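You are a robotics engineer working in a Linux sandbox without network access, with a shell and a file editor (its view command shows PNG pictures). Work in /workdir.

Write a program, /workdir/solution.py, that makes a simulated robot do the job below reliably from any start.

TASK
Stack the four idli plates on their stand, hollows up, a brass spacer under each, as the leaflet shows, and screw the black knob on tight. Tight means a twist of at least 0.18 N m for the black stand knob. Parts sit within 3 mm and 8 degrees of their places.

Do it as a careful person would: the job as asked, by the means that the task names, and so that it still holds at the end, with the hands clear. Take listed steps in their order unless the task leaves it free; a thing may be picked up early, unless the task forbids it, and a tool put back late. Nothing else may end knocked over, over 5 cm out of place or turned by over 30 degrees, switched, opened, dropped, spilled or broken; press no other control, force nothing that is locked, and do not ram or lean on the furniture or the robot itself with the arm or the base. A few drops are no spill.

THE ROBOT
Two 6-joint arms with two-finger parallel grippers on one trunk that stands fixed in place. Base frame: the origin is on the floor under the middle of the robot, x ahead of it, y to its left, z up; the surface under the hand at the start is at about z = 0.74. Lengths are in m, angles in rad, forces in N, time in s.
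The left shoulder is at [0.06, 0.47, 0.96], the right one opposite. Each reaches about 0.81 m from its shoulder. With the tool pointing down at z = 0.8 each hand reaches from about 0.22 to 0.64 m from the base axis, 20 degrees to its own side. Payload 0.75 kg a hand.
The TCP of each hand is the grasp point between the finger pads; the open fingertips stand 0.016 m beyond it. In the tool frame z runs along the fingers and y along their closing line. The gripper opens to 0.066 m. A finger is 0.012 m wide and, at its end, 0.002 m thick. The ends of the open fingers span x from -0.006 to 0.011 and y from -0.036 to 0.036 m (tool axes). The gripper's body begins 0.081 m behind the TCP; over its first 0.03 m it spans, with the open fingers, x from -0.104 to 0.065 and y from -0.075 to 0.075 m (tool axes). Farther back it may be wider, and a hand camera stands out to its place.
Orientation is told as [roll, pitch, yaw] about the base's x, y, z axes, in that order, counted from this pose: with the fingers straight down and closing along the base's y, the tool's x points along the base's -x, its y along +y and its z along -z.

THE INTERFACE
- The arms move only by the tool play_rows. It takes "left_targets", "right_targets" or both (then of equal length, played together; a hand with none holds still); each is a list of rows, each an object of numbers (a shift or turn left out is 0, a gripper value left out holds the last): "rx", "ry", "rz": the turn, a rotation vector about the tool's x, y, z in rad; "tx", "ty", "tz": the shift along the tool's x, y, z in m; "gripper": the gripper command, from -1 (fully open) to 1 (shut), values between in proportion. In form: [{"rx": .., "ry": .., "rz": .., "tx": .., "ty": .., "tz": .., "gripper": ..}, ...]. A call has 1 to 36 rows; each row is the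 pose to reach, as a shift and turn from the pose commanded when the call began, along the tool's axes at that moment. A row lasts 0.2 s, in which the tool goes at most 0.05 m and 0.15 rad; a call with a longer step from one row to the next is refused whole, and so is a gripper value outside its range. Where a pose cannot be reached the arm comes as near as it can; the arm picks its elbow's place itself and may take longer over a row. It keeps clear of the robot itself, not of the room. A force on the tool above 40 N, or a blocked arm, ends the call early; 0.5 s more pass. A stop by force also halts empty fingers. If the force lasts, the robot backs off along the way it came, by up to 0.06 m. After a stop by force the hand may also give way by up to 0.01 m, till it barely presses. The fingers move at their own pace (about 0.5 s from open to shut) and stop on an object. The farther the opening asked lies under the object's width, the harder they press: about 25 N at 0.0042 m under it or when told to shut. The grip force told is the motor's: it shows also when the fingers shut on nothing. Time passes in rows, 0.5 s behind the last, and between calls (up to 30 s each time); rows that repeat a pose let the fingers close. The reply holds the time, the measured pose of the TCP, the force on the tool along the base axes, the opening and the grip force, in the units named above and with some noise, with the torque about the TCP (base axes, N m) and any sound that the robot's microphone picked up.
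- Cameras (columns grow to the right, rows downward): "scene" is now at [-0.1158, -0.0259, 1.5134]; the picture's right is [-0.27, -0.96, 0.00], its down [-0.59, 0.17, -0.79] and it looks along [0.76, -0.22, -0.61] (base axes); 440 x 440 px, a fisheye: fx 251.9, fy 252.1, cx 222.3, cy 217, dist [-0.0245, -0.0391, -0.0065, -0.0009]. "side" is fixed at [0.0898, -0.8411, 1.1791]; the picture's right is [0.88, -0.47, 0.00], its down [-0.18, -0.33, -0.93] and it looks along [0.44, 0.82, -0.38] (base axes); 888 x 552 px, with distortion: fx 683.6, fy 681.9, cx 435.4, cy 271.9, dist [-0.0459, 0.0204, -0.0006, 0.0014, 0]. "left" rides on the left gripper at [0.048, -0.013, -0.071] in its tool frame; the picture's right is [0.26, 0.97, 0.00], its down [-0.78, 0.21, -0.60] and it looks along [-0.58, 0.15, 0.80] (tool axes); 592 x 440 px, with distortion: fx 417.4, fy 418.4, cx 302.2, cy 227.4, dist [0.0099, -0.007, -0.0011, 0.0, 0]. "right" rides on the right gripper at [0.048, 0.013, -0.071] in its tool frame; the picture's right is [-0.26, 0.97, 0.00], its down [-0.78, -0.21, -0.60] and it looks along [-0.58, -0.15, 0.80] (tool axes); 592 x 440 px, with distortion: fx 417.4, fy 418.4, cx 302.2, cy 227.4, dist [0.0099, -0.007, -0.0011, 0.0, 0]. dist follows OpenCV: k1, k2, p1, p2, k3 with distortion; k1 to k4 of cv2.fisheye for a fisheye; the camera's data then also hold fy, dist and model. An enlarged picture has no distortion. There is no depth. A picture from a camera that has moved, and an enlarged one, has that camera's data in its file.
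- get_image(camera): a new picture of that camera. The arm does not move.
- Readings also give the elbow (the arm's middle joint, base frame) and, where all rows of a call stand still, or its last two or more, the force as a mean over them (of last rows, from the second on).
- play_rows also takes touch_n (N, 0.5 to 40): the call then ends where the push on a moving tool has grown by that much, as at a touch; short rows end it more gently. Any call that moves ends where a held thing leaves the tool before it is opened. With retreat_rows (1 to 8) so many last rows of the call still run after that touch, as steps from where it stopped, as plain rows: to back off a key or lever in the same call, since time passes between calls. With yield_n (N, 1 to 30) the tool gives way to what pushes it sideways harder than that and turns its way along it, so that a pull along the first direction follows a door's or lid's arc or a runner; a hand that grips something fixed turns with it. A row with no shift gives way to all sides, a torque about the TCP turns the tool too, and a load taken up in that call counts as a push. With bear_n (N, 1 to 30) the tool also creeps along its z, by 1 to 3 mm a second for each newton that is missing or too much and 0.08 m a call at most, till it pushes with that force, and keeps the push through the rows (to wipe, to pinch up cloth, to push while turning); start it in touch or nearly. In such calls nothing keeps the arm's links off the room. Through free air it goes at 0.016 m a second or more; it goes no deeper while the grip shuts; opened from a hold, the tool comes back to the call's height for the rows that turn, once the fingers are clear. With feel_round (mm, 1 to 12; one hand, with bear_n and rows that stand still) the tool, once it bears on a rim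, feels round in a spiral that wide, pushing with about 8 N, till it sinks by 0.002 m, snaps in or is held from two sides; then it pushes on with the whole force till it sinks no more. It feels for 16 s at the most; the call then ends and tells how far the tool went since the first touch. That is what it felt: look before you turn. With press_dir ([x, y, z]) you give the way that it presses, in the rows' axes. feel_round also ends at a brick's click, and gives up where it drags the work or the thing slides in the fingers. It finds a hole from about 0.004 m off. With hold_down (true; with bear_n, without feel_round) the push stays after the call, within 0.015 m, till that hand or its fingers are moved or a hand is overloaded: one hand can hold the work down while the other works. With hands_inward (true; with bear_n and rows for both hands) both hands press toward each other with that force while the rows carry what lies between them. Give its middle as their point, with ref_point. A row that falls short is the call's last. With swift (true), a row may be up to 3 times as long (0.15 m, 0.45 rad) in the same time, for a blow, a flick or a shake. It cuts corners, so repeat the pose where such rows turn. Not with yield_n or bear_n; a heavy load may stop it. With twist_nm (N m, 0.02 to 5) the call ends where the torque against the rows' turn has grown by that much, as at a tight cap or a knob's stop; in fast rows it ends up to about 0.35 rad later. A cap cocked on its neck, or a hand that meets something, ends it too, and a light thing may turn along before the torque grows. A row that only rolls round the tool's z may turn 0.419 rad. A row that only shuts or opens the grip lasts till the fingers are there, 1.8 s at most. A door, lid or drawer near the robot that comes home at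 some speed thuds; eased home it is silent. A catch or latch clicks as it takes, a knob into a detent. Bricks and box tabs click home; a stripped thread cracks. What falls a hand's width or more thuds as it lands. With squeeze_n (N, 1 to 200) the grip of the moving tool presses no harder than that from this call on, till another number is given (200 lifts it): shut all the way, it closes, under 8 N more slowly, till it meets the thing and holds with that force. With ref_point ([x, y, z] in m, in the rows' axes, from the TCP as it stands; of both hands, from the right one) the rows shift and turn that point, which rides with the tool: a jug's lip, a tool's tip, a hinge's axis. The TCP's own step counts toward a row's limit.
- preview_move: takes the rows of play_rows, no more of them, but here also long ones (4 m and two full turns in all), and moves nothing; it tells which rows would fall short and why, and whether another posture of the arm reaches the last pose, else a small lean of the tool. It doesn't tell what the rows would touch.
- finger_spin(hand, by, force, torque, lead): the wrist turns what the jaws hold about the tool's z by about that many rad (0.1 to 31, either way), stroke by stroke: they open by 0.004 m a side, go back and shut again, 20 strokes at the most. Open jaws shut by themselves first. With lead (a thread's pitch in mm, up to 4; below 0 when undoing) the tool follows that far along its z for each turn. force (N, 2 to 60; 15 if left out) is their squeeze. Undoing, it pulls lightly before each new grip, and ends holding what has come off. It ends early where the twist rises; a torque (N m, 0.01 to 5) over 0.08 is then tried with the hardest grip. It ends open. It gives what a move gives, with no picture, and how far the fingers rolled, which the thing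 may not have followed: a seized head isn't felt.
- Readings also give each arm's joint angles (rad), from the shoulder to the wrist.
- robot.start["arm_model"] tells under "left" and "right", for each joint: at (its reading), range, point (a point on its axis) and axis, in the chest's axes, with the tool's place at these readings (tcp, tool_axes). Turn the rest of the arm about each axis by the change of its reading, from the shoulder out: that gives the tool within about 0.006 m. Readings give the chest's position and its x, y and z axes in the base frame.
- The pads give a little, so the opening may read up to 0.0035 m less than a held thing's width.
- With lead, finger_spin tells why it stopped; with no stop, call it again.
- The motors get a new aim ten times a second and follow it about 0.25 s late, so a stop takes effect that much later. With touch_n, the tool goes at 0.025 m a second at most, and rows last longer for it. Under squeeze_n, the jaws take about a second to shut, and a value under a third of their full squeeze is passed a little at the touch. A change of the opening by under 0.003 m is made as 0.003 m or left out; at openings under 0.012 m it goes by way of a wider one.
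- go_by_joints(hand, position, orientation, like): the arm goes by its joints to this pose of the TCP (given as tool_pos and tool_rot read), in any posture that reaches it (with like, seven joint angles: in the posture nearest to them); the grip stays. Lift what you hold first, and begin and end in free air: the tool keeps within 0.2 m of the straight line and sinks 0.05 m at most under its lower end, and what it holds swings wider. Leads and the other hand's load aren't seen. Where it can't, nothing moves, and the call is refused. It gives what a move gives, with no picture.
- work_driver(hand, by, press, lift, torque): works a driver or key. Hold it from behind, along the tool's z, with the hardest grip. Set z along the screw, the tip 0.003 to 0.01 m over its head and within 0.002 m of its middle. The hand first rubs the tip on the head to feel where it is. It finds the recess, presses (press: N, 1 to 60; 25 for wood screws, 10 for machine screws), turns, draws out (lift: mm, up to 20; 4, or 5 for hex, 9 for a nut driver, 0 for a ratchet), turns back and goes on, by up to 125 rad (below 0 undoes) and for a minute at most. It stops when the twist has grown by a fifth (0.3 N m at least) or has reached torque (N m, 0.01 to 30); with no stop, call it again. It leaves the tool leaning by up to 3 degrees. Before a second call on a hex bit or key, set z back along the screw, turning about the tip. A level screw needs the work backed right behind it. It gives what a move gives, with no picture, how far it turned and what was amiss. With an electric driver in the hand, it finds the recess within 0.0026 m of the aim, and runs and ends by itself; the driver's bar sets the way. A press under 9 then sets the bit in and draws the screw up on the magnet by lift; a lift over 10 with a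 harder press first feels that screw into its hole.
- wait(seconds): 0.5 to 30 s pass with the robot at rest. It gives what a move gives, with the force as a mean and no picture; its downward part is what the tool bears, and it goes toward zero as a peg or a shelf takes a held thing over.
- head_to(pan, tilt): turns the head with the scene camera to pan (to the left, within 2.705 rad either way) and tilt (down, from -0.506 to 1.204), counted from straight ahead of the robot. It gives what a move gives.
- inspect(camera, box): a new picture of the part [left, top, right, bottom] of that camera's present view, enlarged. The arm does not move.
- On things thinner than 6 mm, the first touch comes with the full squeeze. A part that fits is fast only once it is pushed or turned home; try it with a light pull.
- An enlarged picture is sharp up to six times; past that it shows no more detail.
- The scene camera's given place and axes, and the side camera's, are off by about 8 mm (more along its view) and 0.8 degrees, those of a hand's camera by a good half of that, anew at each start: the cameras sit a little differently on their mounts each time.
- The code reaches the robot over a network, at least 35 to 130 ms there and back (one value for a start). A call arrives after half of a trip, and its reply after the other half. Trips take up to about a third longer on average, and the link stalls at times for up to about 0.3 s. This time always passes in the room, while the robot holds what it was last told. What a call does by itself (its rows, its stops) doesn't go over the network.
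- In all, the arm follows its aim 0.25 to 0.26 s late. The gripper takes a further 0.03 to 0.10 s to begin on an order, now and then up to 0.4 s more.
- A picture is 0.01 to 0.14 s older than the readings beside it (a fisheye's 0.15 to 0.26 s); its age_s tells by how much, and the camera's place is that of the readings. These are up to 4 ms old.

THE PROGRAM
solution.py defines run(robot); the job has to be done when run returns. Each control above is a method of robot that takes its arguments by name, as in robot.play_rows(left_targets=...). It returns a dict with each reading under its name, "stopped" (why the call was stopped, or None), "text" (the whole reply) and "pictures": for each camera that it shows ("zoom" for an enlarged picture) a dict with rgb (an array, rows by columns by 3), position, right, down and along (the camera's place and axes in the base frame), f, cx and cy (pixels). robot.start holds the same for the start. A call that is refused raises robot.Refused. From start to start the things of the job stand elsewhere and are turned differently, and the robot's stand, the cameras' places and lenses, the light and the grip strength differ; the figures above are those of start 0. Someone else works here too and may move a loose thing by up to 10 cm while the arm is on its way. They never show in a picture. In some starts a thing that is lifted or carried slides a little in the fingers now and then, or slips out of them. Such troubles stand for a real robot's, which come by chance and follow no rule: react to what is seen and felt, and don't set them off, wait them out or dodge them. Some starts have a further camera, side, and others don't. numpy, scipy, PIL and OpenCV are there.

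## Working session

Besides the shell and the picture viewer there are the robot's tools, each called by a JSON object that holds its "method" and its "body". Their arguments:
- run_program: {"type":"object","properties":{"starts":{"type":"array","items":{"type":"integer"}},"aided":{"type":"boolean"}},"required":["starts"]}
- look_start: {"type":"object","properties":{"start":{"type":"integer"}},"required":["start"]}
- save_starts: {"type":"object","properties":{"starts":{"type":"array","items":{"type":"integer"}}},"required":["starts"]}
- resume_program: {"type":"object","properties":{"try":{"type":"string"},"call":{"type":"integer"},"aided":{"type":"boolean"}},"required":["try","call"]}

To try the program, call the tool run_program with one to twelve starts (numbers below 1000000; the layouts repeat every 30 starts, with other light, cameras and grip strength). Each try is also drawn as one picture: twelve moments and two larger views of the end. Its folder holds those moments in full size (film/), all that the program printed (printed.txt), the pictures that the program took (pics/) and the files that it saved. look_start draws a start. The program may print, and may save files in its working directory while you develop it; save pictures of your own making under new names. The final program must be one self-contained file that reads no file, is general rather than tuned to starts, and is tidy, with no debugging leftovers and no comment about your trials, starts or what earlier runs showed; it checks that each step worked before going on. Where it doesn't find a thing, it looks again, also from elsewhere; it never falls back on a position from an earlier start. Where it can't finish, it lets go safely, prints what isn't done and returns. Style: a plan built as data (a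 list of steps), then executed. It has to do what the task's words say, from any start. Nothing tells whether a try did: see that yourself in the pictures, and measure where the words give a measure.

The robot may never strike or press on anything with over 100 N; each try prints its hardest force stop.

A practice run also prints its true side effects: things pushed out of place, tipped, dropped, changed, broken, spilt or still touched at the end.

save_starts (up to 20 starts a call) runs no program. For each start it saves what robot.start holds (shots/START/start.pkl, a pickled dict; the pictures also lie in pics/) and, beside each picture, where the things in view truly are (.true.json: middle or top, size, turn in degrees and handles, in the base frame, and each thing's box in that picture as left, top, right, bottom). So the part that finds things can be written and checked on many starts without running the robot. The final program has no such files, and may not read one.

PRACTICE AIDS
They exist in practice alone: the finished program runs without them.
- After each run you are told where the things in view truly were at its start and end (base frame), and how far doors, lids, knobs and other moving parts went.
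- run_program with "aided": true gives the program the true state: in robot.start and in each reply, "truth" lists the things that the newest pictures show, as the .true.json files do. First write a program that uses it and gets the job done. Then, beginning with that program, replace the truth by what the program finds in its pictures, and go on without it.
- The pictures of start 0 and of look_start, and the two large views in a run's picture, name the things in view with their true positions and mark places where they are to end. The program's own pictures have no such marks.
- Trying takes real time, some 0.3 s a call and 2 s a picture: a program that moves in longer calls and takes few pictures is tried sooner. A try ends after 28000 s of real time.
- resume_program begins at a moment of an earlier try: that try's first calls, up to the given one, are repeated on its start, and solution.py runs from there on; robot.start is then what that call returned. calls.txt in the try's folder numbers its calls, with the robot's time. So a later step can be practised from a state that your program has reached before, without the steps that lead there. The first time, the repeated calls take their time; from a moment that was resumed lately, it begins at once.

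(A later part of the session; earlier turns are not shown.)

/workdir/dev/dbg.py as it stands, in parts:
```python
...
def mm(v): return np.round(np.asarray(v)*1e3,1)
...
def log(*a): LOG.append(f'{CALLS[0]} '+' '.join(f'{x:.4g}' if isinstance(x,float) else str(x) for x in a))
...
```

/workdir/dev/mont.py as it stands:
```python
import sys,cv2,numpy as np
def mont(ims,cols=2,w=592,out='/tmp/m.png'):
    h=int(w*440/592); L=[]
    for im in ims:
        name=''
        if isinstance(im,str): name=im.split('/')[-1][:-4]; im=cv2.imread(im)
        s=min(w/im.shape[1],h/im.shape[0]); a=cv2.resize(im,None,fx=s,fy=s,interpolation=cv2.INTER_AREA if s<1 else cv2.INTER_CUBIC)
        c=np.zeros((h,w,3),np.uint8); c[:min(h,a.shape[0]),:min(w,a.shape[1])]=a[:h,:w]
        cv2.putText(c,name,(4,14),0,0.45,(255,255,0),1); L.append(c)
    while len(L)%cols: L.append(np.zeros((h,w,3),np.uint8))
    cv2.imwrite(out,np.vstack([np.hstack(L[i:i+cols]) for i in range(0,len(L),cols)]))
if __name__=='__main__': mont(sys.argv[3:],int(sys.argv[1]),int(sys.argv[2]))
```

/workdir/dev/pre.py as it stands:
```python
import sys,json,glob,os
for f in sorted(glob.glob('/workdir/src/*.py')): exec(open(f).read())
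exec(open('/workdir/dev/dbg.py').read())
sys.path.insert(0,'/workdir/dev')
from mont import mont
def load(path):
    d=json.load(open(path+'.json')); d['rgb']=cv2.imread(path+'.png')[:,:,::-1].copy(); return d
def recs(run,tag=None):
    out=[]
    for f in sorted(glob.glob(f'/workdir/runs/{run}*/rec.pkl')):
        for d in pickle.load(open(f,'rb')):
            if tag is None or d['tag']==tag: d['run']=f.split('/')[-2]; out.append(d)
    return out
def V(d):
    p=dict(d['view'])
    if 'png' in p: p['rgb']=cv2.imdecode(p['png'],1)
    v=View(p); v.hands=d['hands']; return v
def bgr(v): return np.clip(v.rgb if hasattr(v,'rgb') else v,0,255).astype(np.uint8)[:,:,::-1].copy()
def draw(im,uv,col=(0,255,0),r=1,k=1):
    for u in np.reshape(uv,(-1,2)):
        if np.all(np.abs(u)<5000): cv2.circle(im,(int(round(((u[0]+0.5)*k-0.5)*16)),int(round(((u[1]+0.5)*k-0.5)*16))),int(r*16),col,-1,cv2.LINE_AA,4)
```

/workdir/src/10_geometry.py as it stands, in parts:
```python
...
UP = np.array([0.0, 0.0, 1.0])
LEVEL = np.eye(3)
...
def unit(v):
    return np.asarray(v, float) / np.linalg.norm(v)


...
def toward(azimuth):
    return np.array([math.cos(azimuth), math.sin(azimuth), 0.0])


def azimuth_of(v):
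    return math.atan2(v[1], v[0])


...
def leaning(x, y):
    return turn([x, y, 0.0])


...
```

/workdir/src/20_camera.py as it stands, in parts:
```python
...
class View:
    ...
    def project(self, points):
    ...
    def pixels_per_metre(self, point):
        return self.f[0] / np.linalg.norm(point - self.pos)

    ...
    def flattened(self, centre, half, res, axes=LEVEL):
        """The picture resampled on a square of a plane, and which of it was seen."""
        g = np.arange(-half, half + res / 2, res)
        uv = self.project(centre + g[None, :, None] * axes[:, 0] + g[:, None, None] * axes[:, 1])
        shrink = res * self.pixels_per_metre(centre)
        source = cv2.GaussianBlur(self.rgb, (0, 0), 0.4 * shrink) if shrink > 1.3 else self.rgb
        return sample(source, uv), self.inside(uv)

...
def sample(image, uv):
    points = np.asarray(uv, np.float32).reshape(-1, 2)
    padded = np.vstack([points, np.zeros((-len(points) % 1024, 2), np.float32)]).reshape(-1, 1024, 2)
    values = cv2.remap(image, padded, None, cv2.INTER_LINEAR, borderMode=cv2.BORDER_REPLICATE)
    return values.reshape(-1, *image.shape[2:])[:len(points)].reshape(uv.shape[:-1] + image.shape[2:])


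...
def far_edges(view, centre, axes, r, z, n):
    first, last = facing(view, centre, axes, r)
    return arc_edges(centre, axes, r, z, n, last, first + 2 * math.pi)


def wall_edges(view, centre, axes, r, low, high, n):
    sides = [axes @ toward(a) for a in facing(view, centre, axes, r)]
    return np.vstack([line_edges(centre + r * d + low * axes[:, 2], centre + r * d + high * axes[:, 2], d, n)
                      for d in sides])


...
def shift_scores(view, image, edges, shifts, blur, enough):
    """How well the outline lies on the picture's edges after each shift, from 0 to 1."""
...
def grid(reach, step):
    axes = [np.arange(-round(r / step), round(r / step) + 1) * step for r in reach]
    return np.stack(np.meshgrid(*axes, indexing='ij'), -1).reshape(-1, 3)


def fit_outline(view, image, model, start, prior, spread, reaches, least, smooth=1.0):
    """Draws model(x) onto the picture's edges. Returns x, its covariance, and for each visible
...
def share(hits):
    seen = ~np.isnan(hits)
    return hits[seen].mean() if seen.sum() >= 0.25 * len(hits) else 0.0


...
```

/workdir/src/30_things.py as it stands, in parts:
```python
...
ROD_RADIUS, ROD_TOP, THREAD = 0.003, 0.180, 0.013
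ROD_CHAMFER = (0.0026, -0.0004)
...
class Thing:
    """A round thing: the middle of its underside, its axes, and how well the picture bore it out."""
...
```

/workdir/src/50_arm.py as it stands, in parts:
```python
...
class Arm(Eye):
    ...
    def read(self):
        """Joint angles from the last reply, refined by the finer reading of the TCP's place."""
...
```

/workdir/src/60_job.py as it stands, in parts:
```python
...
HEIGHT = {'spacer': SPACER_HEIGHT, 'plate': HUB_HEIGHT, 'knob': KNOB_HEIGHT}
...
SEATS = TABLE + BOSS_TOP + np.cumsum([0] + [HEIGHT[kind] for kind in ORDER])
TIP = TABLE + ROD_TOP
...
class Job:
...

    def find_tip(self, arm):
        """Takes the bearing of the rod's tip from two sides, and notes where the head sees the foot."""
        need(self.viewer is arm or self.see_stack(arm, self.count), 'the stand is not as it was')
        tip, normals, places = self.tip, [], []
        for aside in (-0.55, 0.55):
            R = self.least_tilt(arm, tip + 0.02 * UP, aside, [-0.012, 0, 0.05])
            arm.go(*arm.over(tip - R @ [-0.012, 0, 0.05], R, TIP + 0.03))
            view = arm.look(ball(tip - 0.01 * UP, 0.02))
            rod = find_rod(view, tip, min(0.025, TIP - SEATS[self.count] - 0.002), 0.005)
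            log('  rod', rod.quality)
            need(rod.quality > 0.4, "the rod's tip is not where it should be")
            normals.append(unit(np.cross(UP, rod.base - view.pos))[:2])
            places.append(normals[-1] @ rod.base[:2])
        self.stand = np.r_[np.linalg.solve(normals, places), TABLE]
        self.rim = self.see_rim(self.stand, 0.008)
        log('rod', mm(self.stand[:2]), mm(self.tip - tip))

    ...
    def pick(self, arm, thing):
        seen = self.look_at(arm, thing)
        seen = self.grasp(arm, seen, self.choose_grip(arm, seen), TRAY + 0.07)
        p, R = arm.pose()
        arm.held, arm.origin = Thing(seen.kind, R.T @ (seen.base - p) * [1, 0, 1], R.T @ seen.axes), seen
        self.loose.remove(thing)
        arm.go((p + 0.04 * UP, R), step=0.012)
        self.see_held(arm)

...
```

```bash
cd /workdir && cat > /tmp/a.py <<'E'
exec(open('/workdir/dev/pre.py').read())
def find_rod(view, tip, bare, reach, rise):
    def edges(tip, axes=LEVEL):
        return np.vstack([wall_edges(view, tip, axes, ROD_RADIUS, -bare, -0.001, 24),
                          far_edges(view, tip, axes, ROD_CHAMFER[0], ROD_CHAMFER[1], 24)])

    scale, step = view.pixels_per_metre(tip), 0.0003
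    ways = np.array([unit(np.cross(UP, tip - view.pos)), UP, UP])
    shifts = grid([reach, rise, 0], step) @ ways
    smooth = max(1.0, SM * scale)
    start = shifts[shift_scores(view, view.tones, edges(tip), shifts, smooth, 0.1).argmax()]
    x, _, hits = fit_outline(view, view.tones, lambda x: edges(tip + x[:2] @ ways[:2], leaning(*x[2:])), np.r_[ways[:2] @ start, 0, 0],
                             np.zeros(4), [reach, rise, 0.002, 0.002], (2.5 * smooth, 1.5 * smooth), 0.03, smooth)
    t=Thing('rod', tip + x[:2] @ ways[:2], leaning(*x[2:]), share(hits)); t.hits=hits; t.e=edges(t.base,t.axes); return t
def counts(run):
    out=[]
    for l in open(f'/workdir/runs/{run}/log.txt'):
        if '=====' in l:
            w=l.split(); c=None
            if w[2]=='put': c=2*(int(w[4])-1)+(w[3]=='plate')
            if w[2]=='set': c=8
            if w[2]=='bring': c=0
            if c is not None: out.append((int(w[0]),c))
    return out
R=recs('016')
for SM in (0.00022,0.0003):
  print('SM',SM); ims=[]
  tips={}
  for i,d in enumerate(R):
    if d['tag']=='find_tip':
        c=[c for k,c in counts(d['run']) if k<d['call']][-1]
        v=V(d); tip=d['loc']['tip']; r=find_rod(v,tip,min(0.025,TIP-SEATS[c]-0.002),0.012,0.01)
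        if d['loc']['aside']<0: rays=[]; q=[]
        rays.append((v.pos,unit(r.base-v.pos))); q.append(round(r.quality,2))
        if len(rays)==2:
            A=[np.eye(3)-np.outer(u,u) for _,u in rays]; P=np.linalg.solve(sum(A),sum(a@p for a,(p,_) in zip(A,rays)))
            line=f"{d['run'][-1]} {c} {d['side'][0]} {q} {mm(P-tip)} miss {mm(np.linalg.norm(A[0]@(P-rays[0][0])))}"; last=P
    if d['tag']=='put_on':
        v=V(d); r=find_rod(v,last,0.008,0.003,0.004); 
        h=[e for e in R[:i] if e['tag']=='see_held' and e['zoom']][-1]; hv=V(h); L=h['loc']
        n=find_rod(hv,L['base']+(HEIGHT[L['kind']]+0.012)*UP,0.008,0.003,0.004)
        print(line,'| through',round(r.quality,2),mm(r.base-last),'neg',round(n.quality,2))
        im=bgr(v); draw(im,v.project(r.e[:,:3])[r.hits==1]); draw(im,v.project(r.e[:,:3])[r.hits==0],(0,0,255),2); ims.append(im)
mont(ims[:12],4,400)
E
python3 /tmp/a.py
```

```text
SM 0.00022
1 0 r [0.89, 0.96] [-1.5 -2.6  1.2] miss 0.2 | through 0.74 [-0.1  0.1 -0. ] neg 0.34
1 1 r [0.89, 0.9] [ 0.2 -1.1  1.3] miss 0.0 | through 0.38 [ 0.  -0.  -1.5] neg 0.22
1 2 r [0.89, 0.88] [-0.6 -0.   1.2] miss 0.1 | through 0.95 [-0.1  0.1 -0.1] neg 0.38
1 3 r [0.88, 0.9] [-0.4 -0.2  1.3] miss 0.1 | through 0.47 [-0.2  0.3 -0.2] neg 0.18
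1 4 l [0.89, 0.88] [0.2 1.2 3.8] miss 0.2 | through 0.65 [-0.6 -0.5  0.4] neg 0.19
1 5 l [0.89, 0.9] [0.1 1.  3.5] miss 0.1 | through 0.88 [-0.4 -0.2  0.5] neg 0.38
1 6 l [0.89, 0.82] [-0.2  0.3  3.9] miss 0.1 | through 0.44 [-0.3 -0.3  0.1] neg 0.22
1 7 l [0.85, 0.83] [1.2 0.1 2.5] miss 0.3 | through 0.68 [-0.8 -0.9 -0.1] neg 0.29
2 0 r [0.86, 0.86] [-0.6 -0.3  1.3] miss 0.1 | through 0.39 [-0.4  0.3 -0.5] neg 0.36
2 1 r [0.86, 0.86] [-0.9 -0.5  1.1] miss 0.1 | through 0.29 [ 0.1 -0.1 -3.2] neg 0.18
2 2 r [0.88, 0.86] [-0.8 -0.5  1.1] miss 0.1 | through 0.31 [ 0.  -0.  -1.2] neg 0.43
2 3 r [0.88, 0.88] [-0.5 -0.1  1.1] miss 0.1 | through 0.78 [-0.1  0.1 -0.4] neg 0.25
2 4 l [0.9, 0.89] [-0.7 -0.1 -2.2] miss 0.1 | through 0.67 [-0.  -0.   0.3] neg 0.4
2 5 l [0.89, 0.89] [-0.4  0.1 -2.2] miss 0.0 | through 0.65 [-0.1 -0.  -1. ] neg 0.38
2 6 l [0.86, 0.76] [-0.5  0.1 -2.4] miss 0.1 | through 0.71 [-0.  -0.   0.3] neg 0.36
2 7 l [0.86, 0.86] [-0.8  0.3 -2.6] miss 0.0 | through 0.86 [-0.1 -0.   0.4] neg 0.29
6 0 r [0.88, 0.92] [-2.5 -3.4  1.3] miss 0.3 | through 0.75 [-0.1  0.2 -0.1] neg 0.31
6 1 r [0.89, 0.93] [-2.8 -3.5  1.3] miss 0.0 | through 0.42 [ 0.2 -0.3 -1.7] neg 0.22
SM 0.0003
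1 0 r [0.99, 0.99] [-1.5 -2.6  1.1] miss 0.2 | through 0.64 [-0.  0. -0.] neg 0.44
1 1 r [0.97, 0.99] [ 0.2 -1.1  1.3] miss 0.0 | through 0.89 [ 0.  -0.  -1.5] neg 0.43
1 2 r [0.99, 0.96] [-0.6  0.   1.2] miss 0.2 | through 0.74 [-0.1  0.1 -1.6] neg 0.4
1 3 r [0.99, 0.99] [-0.3 -0.2  1.3] miss 0.1 | through 0.44 [-0.1  0.2 -0.2] neg 0.31
1 4 l [0.99, 0.94] [0.2 1.2 3.7] miss 0.1 | through 0.76 [-0.6 -0.5  0.5] neg 0.25
1 5 l [0.99, 0.94] [0.1 1.  3.4] miss 0.1 | through 0.92 [-0.5 -0.3  0.5] neg 0.44
1 6 l [0.99, 0.88] [-0.1  0.3  3.8] miss 0.1 | through 0.65 [-0.5 -0.4  0.2] neg 0.25
1 7 l [0.96, 0.88] [1.2 0.1 2.4] miss 0.3 | through 0.82 [-0.8 -0.9  0.1] neg 0.44
2 0 r [0.94, 0.9] [-0.6 -0.2  1.2] miss 0.2 | through 0.49 [-0.1  0.1 -0.7] neg 0.44
2 1 r [0.89, 0.9] [-0.9 -0.4  1. ] miss 0.1 | through 0.32 [ 0.1 -0.1 -1.6] neg 0.29
2 2 r [0.94, 0.85] [-0.8 -0.5  1.1] miss 0.1 | through 0.57 [ 0.1 -0.1 -1.2] neg 0.51
2 3 r [0.96, 0.86] [-0.4 -0.1  1.1] miss 0.1 | through 0.82 [-0.1  0.1 -0.5] neg 0.35
2 4 l [0.96, 0.99] [-0.7 -0.1 -2.2] miss 0.1 | through 0.78 [-0.2 -0.1  0.2] neg 0.46
2 5 l [0.97, 0.99] [-0.4  0.  -2.3] miss 0.0 | through 0.54 [ 0.   0.  -1.1] neg 0.49
2 6 l [0.97, 0.89] [-0.5  0.1 -2.5] miss 0.2 | through 0.85 [-0.  -0.   0.2] neg 0.4
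2 7 l [0.96, 0.88] [-0.8  0.3 -2.6] miss 0.0 | through 0.92 [-0.1 -0.   0.4] neg 0.49
6 0 r [1.0, 1.0] [-2.5 -3.4  1.2] miss 0.2 | through 0.78 [-0.2  0.2 -0.1] neg 0.39
6 1 r [1.0, 1.0] [-2.8 -3.5  1.2] miss 0.1 | through 0.56 [ 0.2 -0.3 -1.5] neg 0.38
```

View /tmp/m.png

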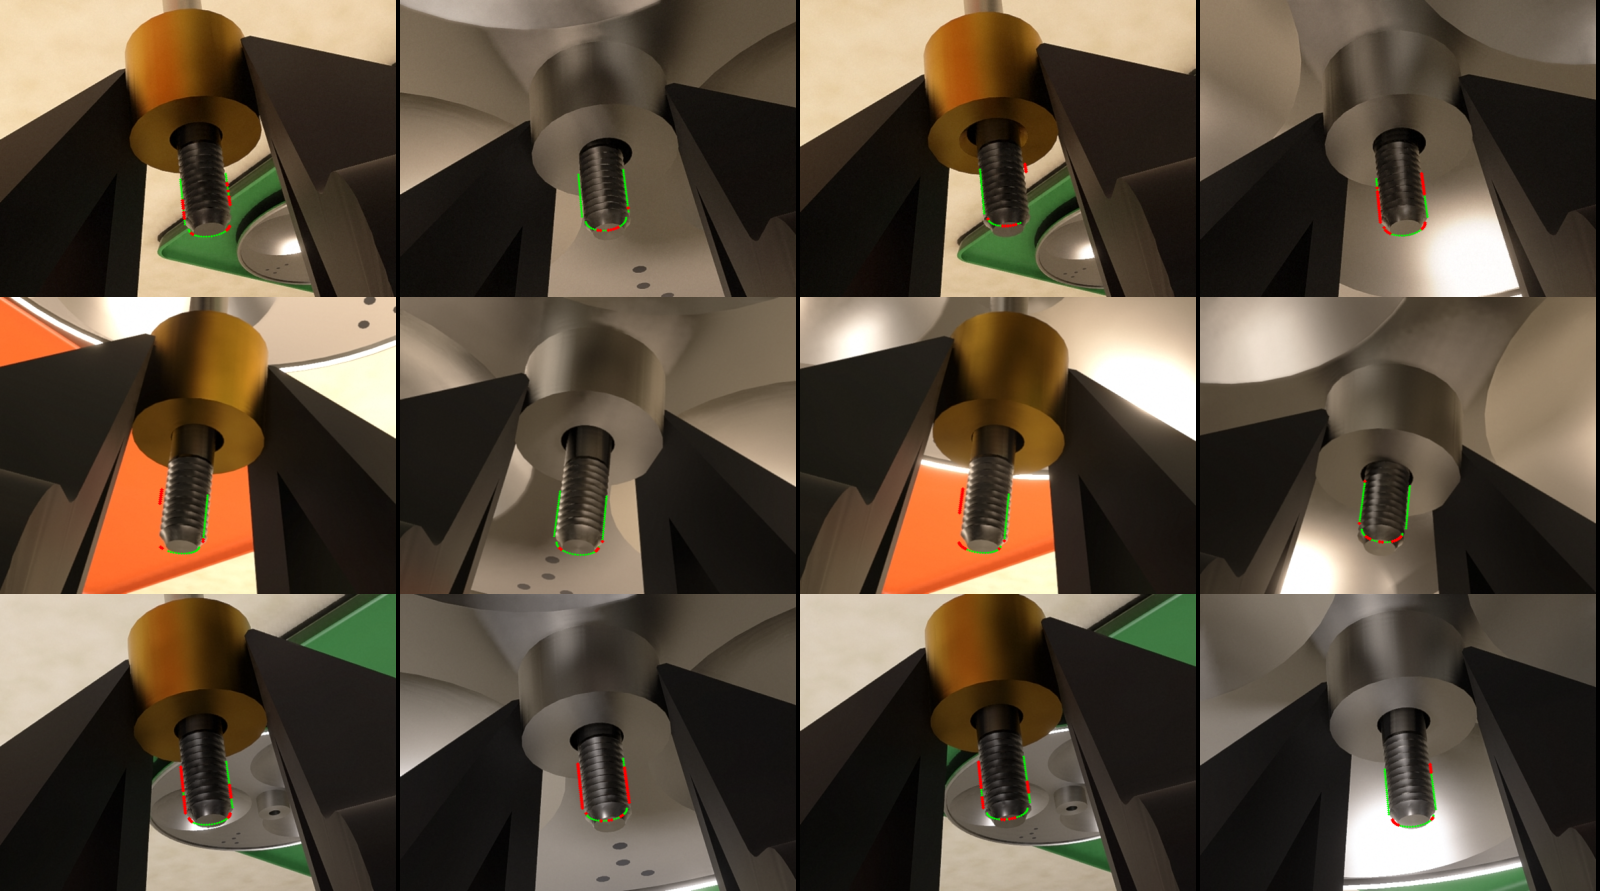

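```bash
cd /workdir && cat > /tmp/b.py <<'E'
exec(open('/tmp/a.py').read().split("for SM in")[0])
SM=0.0003
ims=[]
for i,d in enumerate(R):
    if d['tag']=='find_tip':
        c=[c for k,c in counts(d['run']) if k<d['call']][-1]
        v=V(d); tip=d['loc']['tip']; r=find_rod(v,tip,min(0.025,TIP-SEATS[c]-0.002),0.012,0.01)
        if d['loc']['aside']<0: rays=[]; q=[]
        rays.append((v.pos,unit(r.base-v.pos))); vv=v; rr=r
        if len(rays)==2:
            A=[np.eye(3)-np.outer(u,u) for _,u in rays]; last=np.linalg.solve(sum(A),sum(a@p for a,(p,_) in zip(A,rays)))
    if d['tag']=='put_on' and len(ims)<12 and i%2:
      for v,t in ((vv,last),(V(d),last)):
        side=unit(np.cross(UP,t-v.pos)); ax=np.array([side,-UP,np.cross(side,-UP)]).T
        im,_=v.flattened(t-0.006*UP,0.01,0.00005,ax); im=bgr(im*1.5)
        for k in range(-10,11):
            cv2.line(im,(200+20*k,395),(200+20*k,400 if k%3 else 385),(0,255,0)); cv2.line(im,(0,80+20*k),(5 if k else 15,80+20*k),(0,255,0))
        ims.append(im)
mont(ims[:8],4,540)
im=cv2.imread('/tmp/m.png'); cv2.imwrite('/tmp/m.png',np.hstack([im[:,540*k:540*k+402] for k in range(4)]))
E
python3 /tmp/b.py
```

```text
(no output)
```

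View /tmp/m.png

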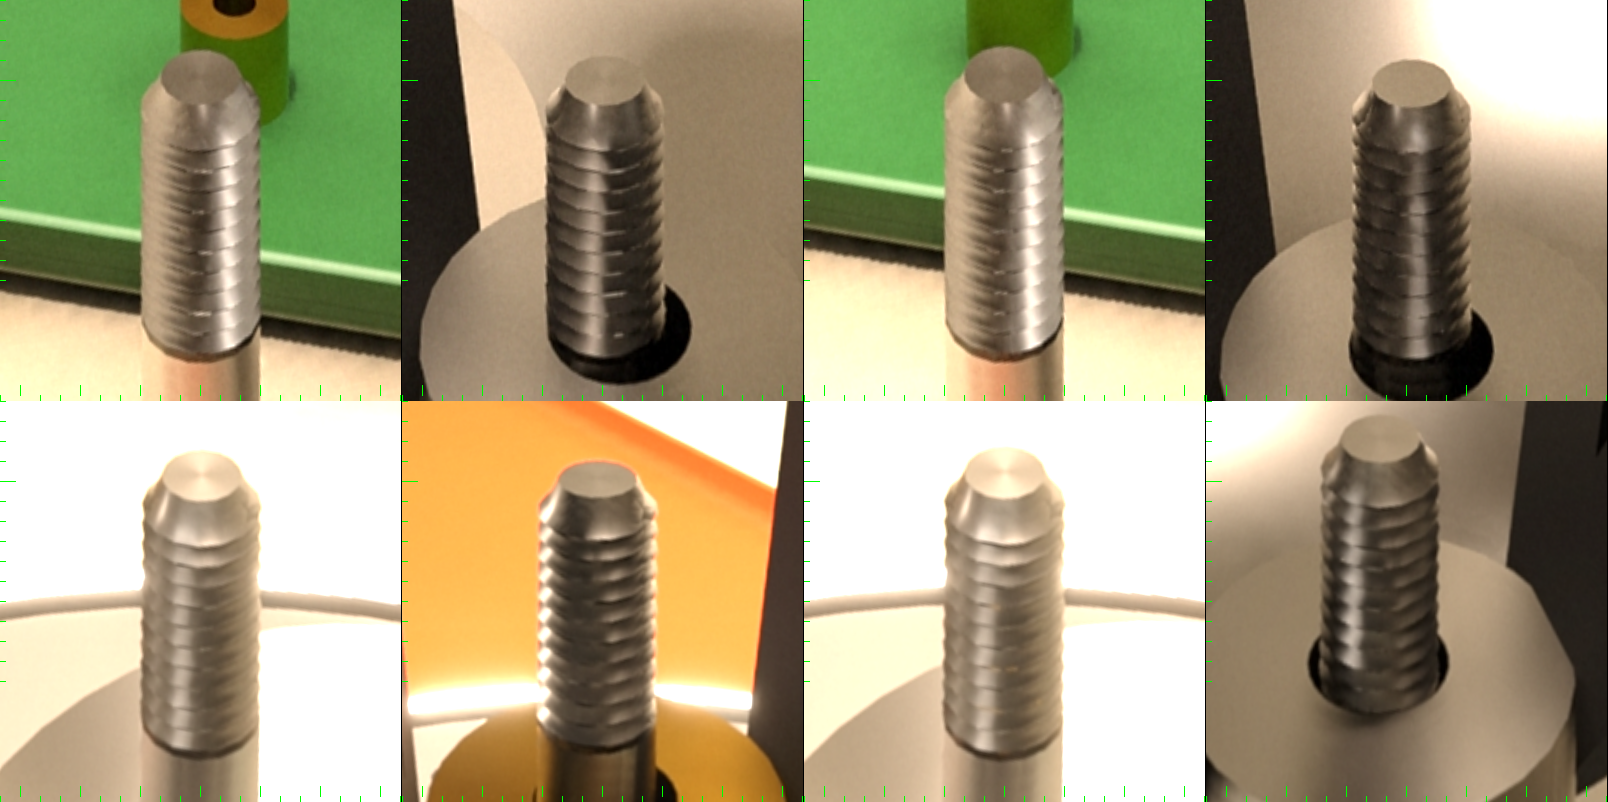

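```bash
cd /workdir && cat > /tmp/b.py <<'E'
exec(open('/tmp/a.py').read().split("for SM in")[0])
def find_rod(view, tip, bare, reach, rise):
    def edges(tip):
        return np.vstack([wall_edges(view, tip, LEVEL, ROD_RADIUS-0.00005, -bare, -0.002, 24),
                          far_edges(view, tip, LEVEL, 0.002, 0, 16)])

    scale, step = view.pixels_per_metre(tip), 0.0002
    ways = np.array([unit(np.cross(UP, tip - view.pos)), UP, UP])
    shifts = grid([reach, rise, 0], step) @ ways
    smooth = max(1.0, SM * scale)
    sc=shift_scores(view, view.tones, edges(tip), shifts, smooth, 0.1)
    start = shifts[sc.argmax()]
    x, _, hits = fit_outline(view, view.tones, lambda x: edges(tip + x @ ways[:2]), ways[:2] @ start,
                             np.zeros(2), [reach, rise], (1.5 * smooth,), 0.03, smooth)
    t=Thing('rod', tip + x @ ways[:2], LEVEL, share(hits)); t.hits=hits; t.e=edges(t.base); t.sc=sc.max(); return t
def stripes(view,tip):
    z=np.arange(-0.0095,-0.002,0.0001); front=azimuth_of(view.pos-tip)
    P=np.array([[tip+ROD_RADIUS*toward(front+a)+h*UP for h in z] for a in np.linspace(-1,1,15)])
    I=sample(view.grey,view.project(P)); w=np.hanning(len(z)); I=I-gaussian_filter1d(I,8,axis=1)
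    return np.median(np.abs(I@(w*np.exp(2j*math.pi*z/0.001))))/w.sum()*2
for SM in (0.00015,0.0002):
  print('SM',SM); ims=[]
  for i,d in enumerate(R):
    if d['tag']=='find_tip':
        c=[c for k,c in counts(d['run']) if k<d['call']][-1]
        v=V(d); tip=d['loc']['tip']; r=find_rod(v,tip,min(0.025,TIP-SEATS[c]-0.002),0.012,0.01)
        if d['loc']['aside']<0: rays=[]; q=[]
        rays.append((v.pos,unit(r.base-v.pos))); q.append(round(r.quality,2))
        if len(rays)==2:
            A=[np.eye(3)-np.outer(u,u) for _,u in rays]; P=np.linalg.solve(sum(A),sum(a@p for a,(p,_) in zip(A,rays)))
            line=f"{d['run'][-1]} {c} {d['side'][0]} {q} {mm(P-tip)} miss {mm(np.linalg.norm(A[0]@(P-rays[0][0])))}"; last=P
    if d['tag']=='put_on':
        v=V(d); r=find_rod(v,last,0.009,0.003,0.004); 
        h=[e for e in R[:i] if e['tag']=='see_held' and e['zoom']][-1]; hv=V(h); L=h['loc']
        n=find_rod(hv,L['base']+(HEIGHT[L['kind']]+0.012)*UP,0.009,0.003,0.004)
        print(line,f'| through {r.quality:.2f} {r.sc:.2f} {stripes(v,last):.3f}',mm(r.base-last),f'neg {n.quality:.2f} {n.sc:.2f} {stripes(hv,n.base):.3f}')
E
python3 /tmp/b.py
```

```text
SM 0.00015
1 0 r [1.0, 0.98] [-1.6 -2.6  1.3] miss 0.2 | through 0.88 0.60 0.092 [-0.   0.  -0.2] neg 0.31 0.22 0.022
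1 1 r [0.97, 0.91] [ 0.1 -1.1  1.5] miss 0.0 | through 0.59 0.60 0.096 [-0.1  0.1 -0.2] neg 0.27 0.20 0.013
1 2 r [0.97, 0.88] [-0.6 -0.   1.4] miss 0.1 | through 0.86 0.64 0.090 [-0.   0.  -0.3] neg 0.25 0.22 0.018
1 3 r [0.97, 0.92] [-0.4 -0.2  1.5] miss 0.1 | through 0.47 0.61 0.050 [-0.1  0.2 -0.3] neg 0.20 0.18 0.018
1 4 l [0.97, 0.98] [0.2 1.3 3.9] miss 0.1 | through 0.66 0.69 0.087 [-0.3 -0.2  0.2] neg 0.14 0.14 0.044
1 5 l [0.95, 0.98] [0.1 1.  3.6] miss 0.1 | through 0.97 0.71 0.103 [-0.5 -0.2  0.4] neg 0.19 0.22 0.015
1 6 l [0.97, 0.98] [-0.2  0.3  4. ] miss 0.1 | through 0.72 0.67 0.091 [-0.2 -0.2 -0.1] neg 0.20 0.17 0.032
1 7 l [0.91, 0.98] [1.2 0.1 2.6] miss 0.3 | through 0.83 0.65 0.051 [-0.9 -1.   2. ] neg 0.27 0.17 0.025
2 0 r [0.98, 0.98] [-0.6 -0.3  1.4] miss 0.1 | through 0.53 0.53 0.092 [-0.1  0.1 -0.5] neg 0.33 0.25 0.020
2 1 r [0.98, 0.97] [-0.9 -0.4  1.2] miss 0.1 | through 0.59 0.42 0.116 [-0.2  0.2 -0.1] neg 0.17 0.17 0.010
2 2 r [0.98, 0.97] [-0.7 -0.5  1.2] miss 0.0 | through 0.59 0.50 0.081 [ 0. -0. -4.] neg 0.36 0.24 0.024
2 3 r [0.98, 1.0] [-0.4 -0.2  1.2] miss 0.0 | through 0.88 0.78 0.114 [-0.1  0.1 -0.4] neg 0.30 0.19 0.028
2 4 l [1.0, 0.98] [-0.7 -0.1 -2. ] miss 0.1 | through 0.89 0.73 0.089 [-0.1 -0.   0.1] neg 0.30 0.19 0.025
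2 5 l [1.0, 0.98] [-0.4  0.1 -2.1] miss 0.0 | through 0.33 0.47 0.127 [0. 0. 0.] neg 0.22 0.17 0.034
2 6 l [0.97, 0.89] [-0.5  0.1 -2.3] miss 0.1 | through 0.81 0.74 0.089 [0.  0.  0.1] neg 0.34 0.17 0.027
2 7 l [1.0, 0.98] [-0.8  0.3 -2.5] miss 0.0 | through 0.95 0.71 0.162 [-0.1 -0.   0.3] neg 0.23 0.16 0.034
6 0 r [1.0, 0.81] [-2.5 -3.4  1.4] miss 0.3 | through 0.93 0.76 0.115 [-0.   0.1 -0.3] neg 0.27 0.21 0.048
6 1 r [1.0, 0.98] [-2.8 -3.5  1.4] miss 0.0 | through 0.39 0.53 0.076 [-0.   0.  -0.1] neg 0.20 0.20 0.027
SM 0.0002
1 0 r [1.0, 0.97] [-1.6 -2.6  1.3] miss 0.2 | through 0.87 0.62 0.092 [-0.   0.  -0.2] neg 0.34 0.22 0.023
1 1 r [0.97, 0.97] [ 0.1 -1.1  1.5] miss 0.0 | through 0.59 0.65 0.095 [-0.1  0.1 -0.2] neg 0.23 0.21 0.013
1 2 r [0.97, 0.98] [-0.6 -0.   1.4] miss 0.2 | through 0.84 0.65 0.090 [-0.1  0.1 -0.3] neg 0.30 0.23 0.017
1 3 r [1.0, 0.98] [-0.4 -0.2  1.5] miss 0.1 | through 0.47 0.71 0.050 [-0.1  0.2 -0.3] neg 0.25 0.20 0.017
1 4 l [1.0, 0.98] [0.2 1.2 3.9] miss 0.1 | through 0.58 0.74 0.087 [-0.3 -0.2  0.2] neg 0.22 0.15 0.045
1 5 l [1.0, 1.0] [0.1 1.  3.6] miss 0.1 | through 0.97 0.73 0.106 [-0.5 -0.2  0.4] neg 0.31 0.24 0.014
1 6 l [0.91, 0.97] [-0.2  0.3  4. ] miss 0.1 | through 0.61 0.72 0.091 [-0.2 -0.2 -0. ] neg 0.20 0.19 0.031
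1 7 l [0.98, 0.98] [1.2 0.1 2.6] miss 0.3 | through 0.81 0.68 0.051 [-0.9 -1.   2. ] neg 0.28 0.18 0.025
2 0 r [1.0, 0.98] [-0.6 -0.3  1.4] miss 0.1 | through 0.53 0.62 0.091 [-0.4  0.3 -0.6] neg 0.38 0.26 0.020
2 1 r [0.98, 0.95] [-0.9 -0.4  1.2] miss 0.0 | through 0.28 0.49 0.116 [-0.   0.  -0.1] neg 0.22 0.19 0.010
2 2 r [1.0, 0.97] [-0.7 -0.5  1.2] miss 0.0 | through 0.59 0.55 0.082 [ 0.1 -0.  -4.1] neg 0.38 0.25 0.019
2 3 r [0.98, 1.0] [-0.4 -0.1  1.2] miss 0.0 | through 0.88 0.81 0.113 [-0.2  0.1 -0.4] neg 0.31 0.21 0.026
2 4 l [1.0, 1.0] [-0.7 -0.1 -2.1] miss 0.1 | through 0.83 0.75 0.089 [-0.1 -0.   0.1] neg 0.38 0.20 0.024
2 5 l [1.0, 0.98] [-0.4  0.1 -2.1] miss 0.0 | through 0.25 0.56 0.126 [-0.  -0.   0.1] neg 0.30 0.19 0.004
2 6 l [0.98, 0.84] [-0.5  0.2 -2.3] miss 0.2 | through 0.80 0.77 0.091 [-0.  -0.   0.1] neg 0.31 0.19 0.029
2 7 l [0.98, 0.97] [-0.8  0.3 -2.5] miss 0.0 | through 1.00 0.76 0.163 [-0.1 -0.   0.3] neg 0.33 0.19 0.038
6 0 r [1.0, 1.0] [-2.5 -3.4  1.4] miss 0.3 | through 0.84 0.79 0.116 [-0.1  0.1 -0.3] neg 0.30 0.22 0.048
6 1 r [1.0, 1.0] [-2.8 -3.5  1.4] miss 0.0 | through 0.28 0.65 0.074 [ 0.  -0.  -0.1] neg 0.25 0.21 0.028
```

```bash
cd /workdir && sed -n '/set the knob/,$p' runs/016_start1/log.txt | cut -c1-150 | head -90; sed -n '/set the knob/,$p' runs/016_start2/log.txt | cut -c1-150 | head -50
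```

```text
548 ===== set the knob on the rod 534.3
550   rod 0.8043
552   rod 0.4674
553 rim [-0.1 -1.6 -0. ] 0.575
553 rod [338.3 -28.2] [ 2.8 -0.3  0. ]
555 look knob [ 4.  -4.1 -2.9] [-0.04 -0.03] 0.8906
555 grip 0 0 0 [-0.01  0.57  1.77 -0.02  0.79  0.  ] [ 1.02  0.62  0.95 -0.02  1.56  0.  ]
557 close [-0.1  0.6  0.3] 0.6719
566 settle [-0.5 -0.2 -0.6]
567 width 0.03
569 held [-0.5 -0.  -0.1] [-0.18 -0.14  0.  ] 0.8475 0.03
571 rim [ 0.1 -0.1 -0. ] 0.5625
572 held [-0.3 -0.   0.1] [ 0.53 -0.4  -0.  ] 0.8305 0.03
580 hover [ 0.3  0.2 -1.2]
580   press [ 0.3  0.2 -5.2] [0.8, 1.5, -1.5]
581   press [-1.  -0.6 -2.5] [7.6, 12.4, 2.1]
582   press [-1.1 -0.  -1.8] [5.6, 8.4, 2.4]
583   press [-0.8 -0.3 -0.9] [3.1, 5.1, 3.1]
584   press [-0.8 -0.5 -0.8] [1.7, 0.7, 4.9]
585   press [-0.7 -0.5 -0.8] [2.8, 4.0, 7.3]
586   press [-0.7 -0.4 -0.8] [4.0, 6.1, 10.2]
587   press [-0.7 -0.5 -0.8] [0.2, 0.0, 8.6]
590 rim [-0.   0.1 -0. ] 0.55
591 held [-0.   0.   0.1] [ 0.03  0.07 -0.  ] 0.8305 0.03
593 hover [-0.1 -0.3  0.1]
593   press [-0.1 -0.3 -3.9] [4.5, 6.9, 2.7]
594   press [-0.5  0.4 -0.6] [6.3, 9.9, 7.9]
595   press [-0.2  0.1 -0.3] [4.2, 7.6, 9.4]
596   press [-0.  -0.5  0.1] [3.7, 5.0, 12.5]
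597   press [ 0.4 -0.7  0.2] [-2.9, -1.1, 7.2]
598   press [ 0.3 -1.5  0.9] [2.3, 5.6, 13.4]
599   press [ 0.5 -1.7  1.4] [-1.0, 0.3, 9.2]
600   press [ 1.1 -0.6  4.7] [5.0, 8.2, 14.1]
606 top plate [-2.2  0.1  0.4] [ 0.12 -0.02] 0.53 12
607 top knob [ 0.1 -0.8  6.8] 0.7656
607 ===== screw the knob tight 595.7
609 top plate [0.  0.2 0.3] [ 0.08 -0.06] 0.49 12
610 top knob [-0.1 -0.9  6.9] 0.7656
612 close [ 0.3  0.4 -0.6] 0.7812
615 close [-0.1 -0.5  0.1] 0.8594
621 stroke 0 [ 0.1 -1.  -5.5] [0.7 0.9 0.7]
622 width 0.03
626 close [-5.3  0.9 -0.8] 0.8594
632 stroke 5.286 [-5.2 -0.  -6.3] [ 0.7 -0.   0.7]
633 width 0.03
637 close [-0.8 -1.  -0.6] 0.8594
639 stroke 10.57 [-6.  -1.  -6.9] [0.4 0.3 0.4]
640 width 0.03
644 close [ 0.1 -2.  -0.7] 0.7969
647 stroke 15.86 [-5.9 -3.  -7.6] [-0.6 -0.  -1. ]
648 width 0.03
652 close [ 0.  -0.1 -0.9] 0.8438
658 stroke 21.14 [-5.9 -3.2 -8.5] [-0.4  0.7  0.3]
659 width 0.03
663 close [-1.4  0.1 -0.6] 0.8438
664 stroke 26.43 [-7.3 -3.  -9.1] [-0.4 -0.5 -0.8]
665 width 0.03
669 close [-0.1 -0.8 -0.9] 0.8125
669 stroke 31.72 [ -7.3  -3.8 -10. ] [-0.3  0.1  0.3]
670 width 0.0302
674 close [-1.9 -0.4 -0.7] 0.8594
676 stroke 37 [ -9.2  -4.2 -10.7] [ 0.   0.6 -0. ]
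677 width 0.03
681 close [-4.6  0.5 -0.6] 0.8438
684 stroke 42.29 [-13.8  -3.6 -11.3] [0.1 0.5 1.9]
685 width 0.03
686 STOPPED stopped in row 6 (right hand): the torque grew by the amount asked; the commanded pose is now the measured one
689 close [-3.   0.8  0.2] 0.8438
689 stroke 47.57 [-16.8  -2.8 -11.1] [-0.3 -0.4  1.9]
690 width 0.0302
699 twists [0.   0.26 0.26 0.32 0.36 0.38 0.4  0.47]
704 top plate [-17.   -1.4   0.2] [ 0.1  -0.04] -19.18 12
705 top knob [-1.   0.1  1.3] 0.875
705 ===== take the hands clear 750
486 ===== set the knob on the rod 472.3
489 top plate [0.1 1.2 0.2] [0.01 0.13] -0.01 12
491   rod 0.75
493   rod 0.5435
494 rim [ 1.1 -0.8  0. ] 0.675
494 rod [326.7 -21.6] [-0.5  0.9  0. ]
496 look knob [-0.3  0.7  0.5] [-0.01 -0.02] 0.875
496 grip 0 0 0 [ 0.16  0.54  1.81  0.01  0.77 -0.02] [ 1.03  0.62  0.95  0.01  1.56 -0.02]
498 close [-0.1 -0.2  0.4] 0.9062
502 settle [-0.1  0.3 -0. ]
503 width 0.0301
505 held [-0.2  0.1  0.6] [ 0.01 -0.19  0.  ] 0.7333 0.0301
507 rim [-0.1  0.2  0. ] 0.725
508 held [-0.2 -0.3  0. ] [ 0.04 -1.01  0.  ] 0.8475 0.0301
514 hover [ 0.1  0.3 -0.2]
514   press [ 0.1  0.3 -4.2] [-3.2, -5.9, -3.0]
515   press [-0.4 -0.6 -3.9] [4.8, 7.3, 2.5]
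516   press [0.1 0.1 0.8] [5.6, 8.7, 2.1]
517   press [-0.3  0.4  3.2] [6.8, 9.2, 2.8]
518   press [0.5 0.5 5.7] [5.4, 9.0, 4.7]
524 top plate [-0.6 -0.6  0.5] [-0.06  0.12] 0.36 12
525 top knob [-0.3  0.3  6.6] 0.75
525 ===== screw the knob tight 520.8
527 top plate [-0.2 -0.   0.2] [0.01 0.1 ] 0.17 12
528 top knob [-0.4  0.4  6.3] 0.7344
530 close [ 0.2  0.5 -0. ] 0.8594
533 close [ 0.1 -0.2 -0.3] 0.8594
539 stroke 0 [-0.1  0.6 -6. ] [-0.6  0.2 -0.5]
540 width 0.0301
544 close [-0.1 -0.9 -0.7] 0.8281
544 stroke 5.286 [-0.3 -0.3 -6.7] [ 0.   0.6 -1.1]
545 width 0.0301
549 close [-2.   0.5 -0.8] 0.9062
553 stroke 10.57 [-2.2  0.2 -7.5] [0.6 0.1 0.6]
554 width 0.0301
558 close [-0.2 -0.7 -0.8] 0.9375
564 stroke 15.86 [-2.4 -0.5 -8.3] [-0.1  1.6 -0.3]
565 width 0.0301
569 close [-2.9 -0.5 -0.8] 0.8594
570 stroke 21.14 [-5.4 -1.  -9.1] [ 0.  -0.4 -1.2]
571 width 0.0301
575 close [-2.1  0.5 -0.8] 0.7969
581 stroke 26.53 [-7.5 -0.5 -9.9] [0.2 0.2 1.3]
582 width 0.0301
586 close [-1.1 -1.1 -1.1] 0.8438
587 stroke 31.81 [ -8.6  -1.6 -11. ] [-0.4  0.4  0.3]
588 width 0.0301
589 STOPPED stopped in row 17 (right hand): the torque grew by the amount asked; the commanded pose is now the measured one
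592 close [-3.6  2.  -0.3] 0.7969
595 stroke 37.1 [-12.2   0.4 -11.3] [-0.5 -0.2  0.9]
```

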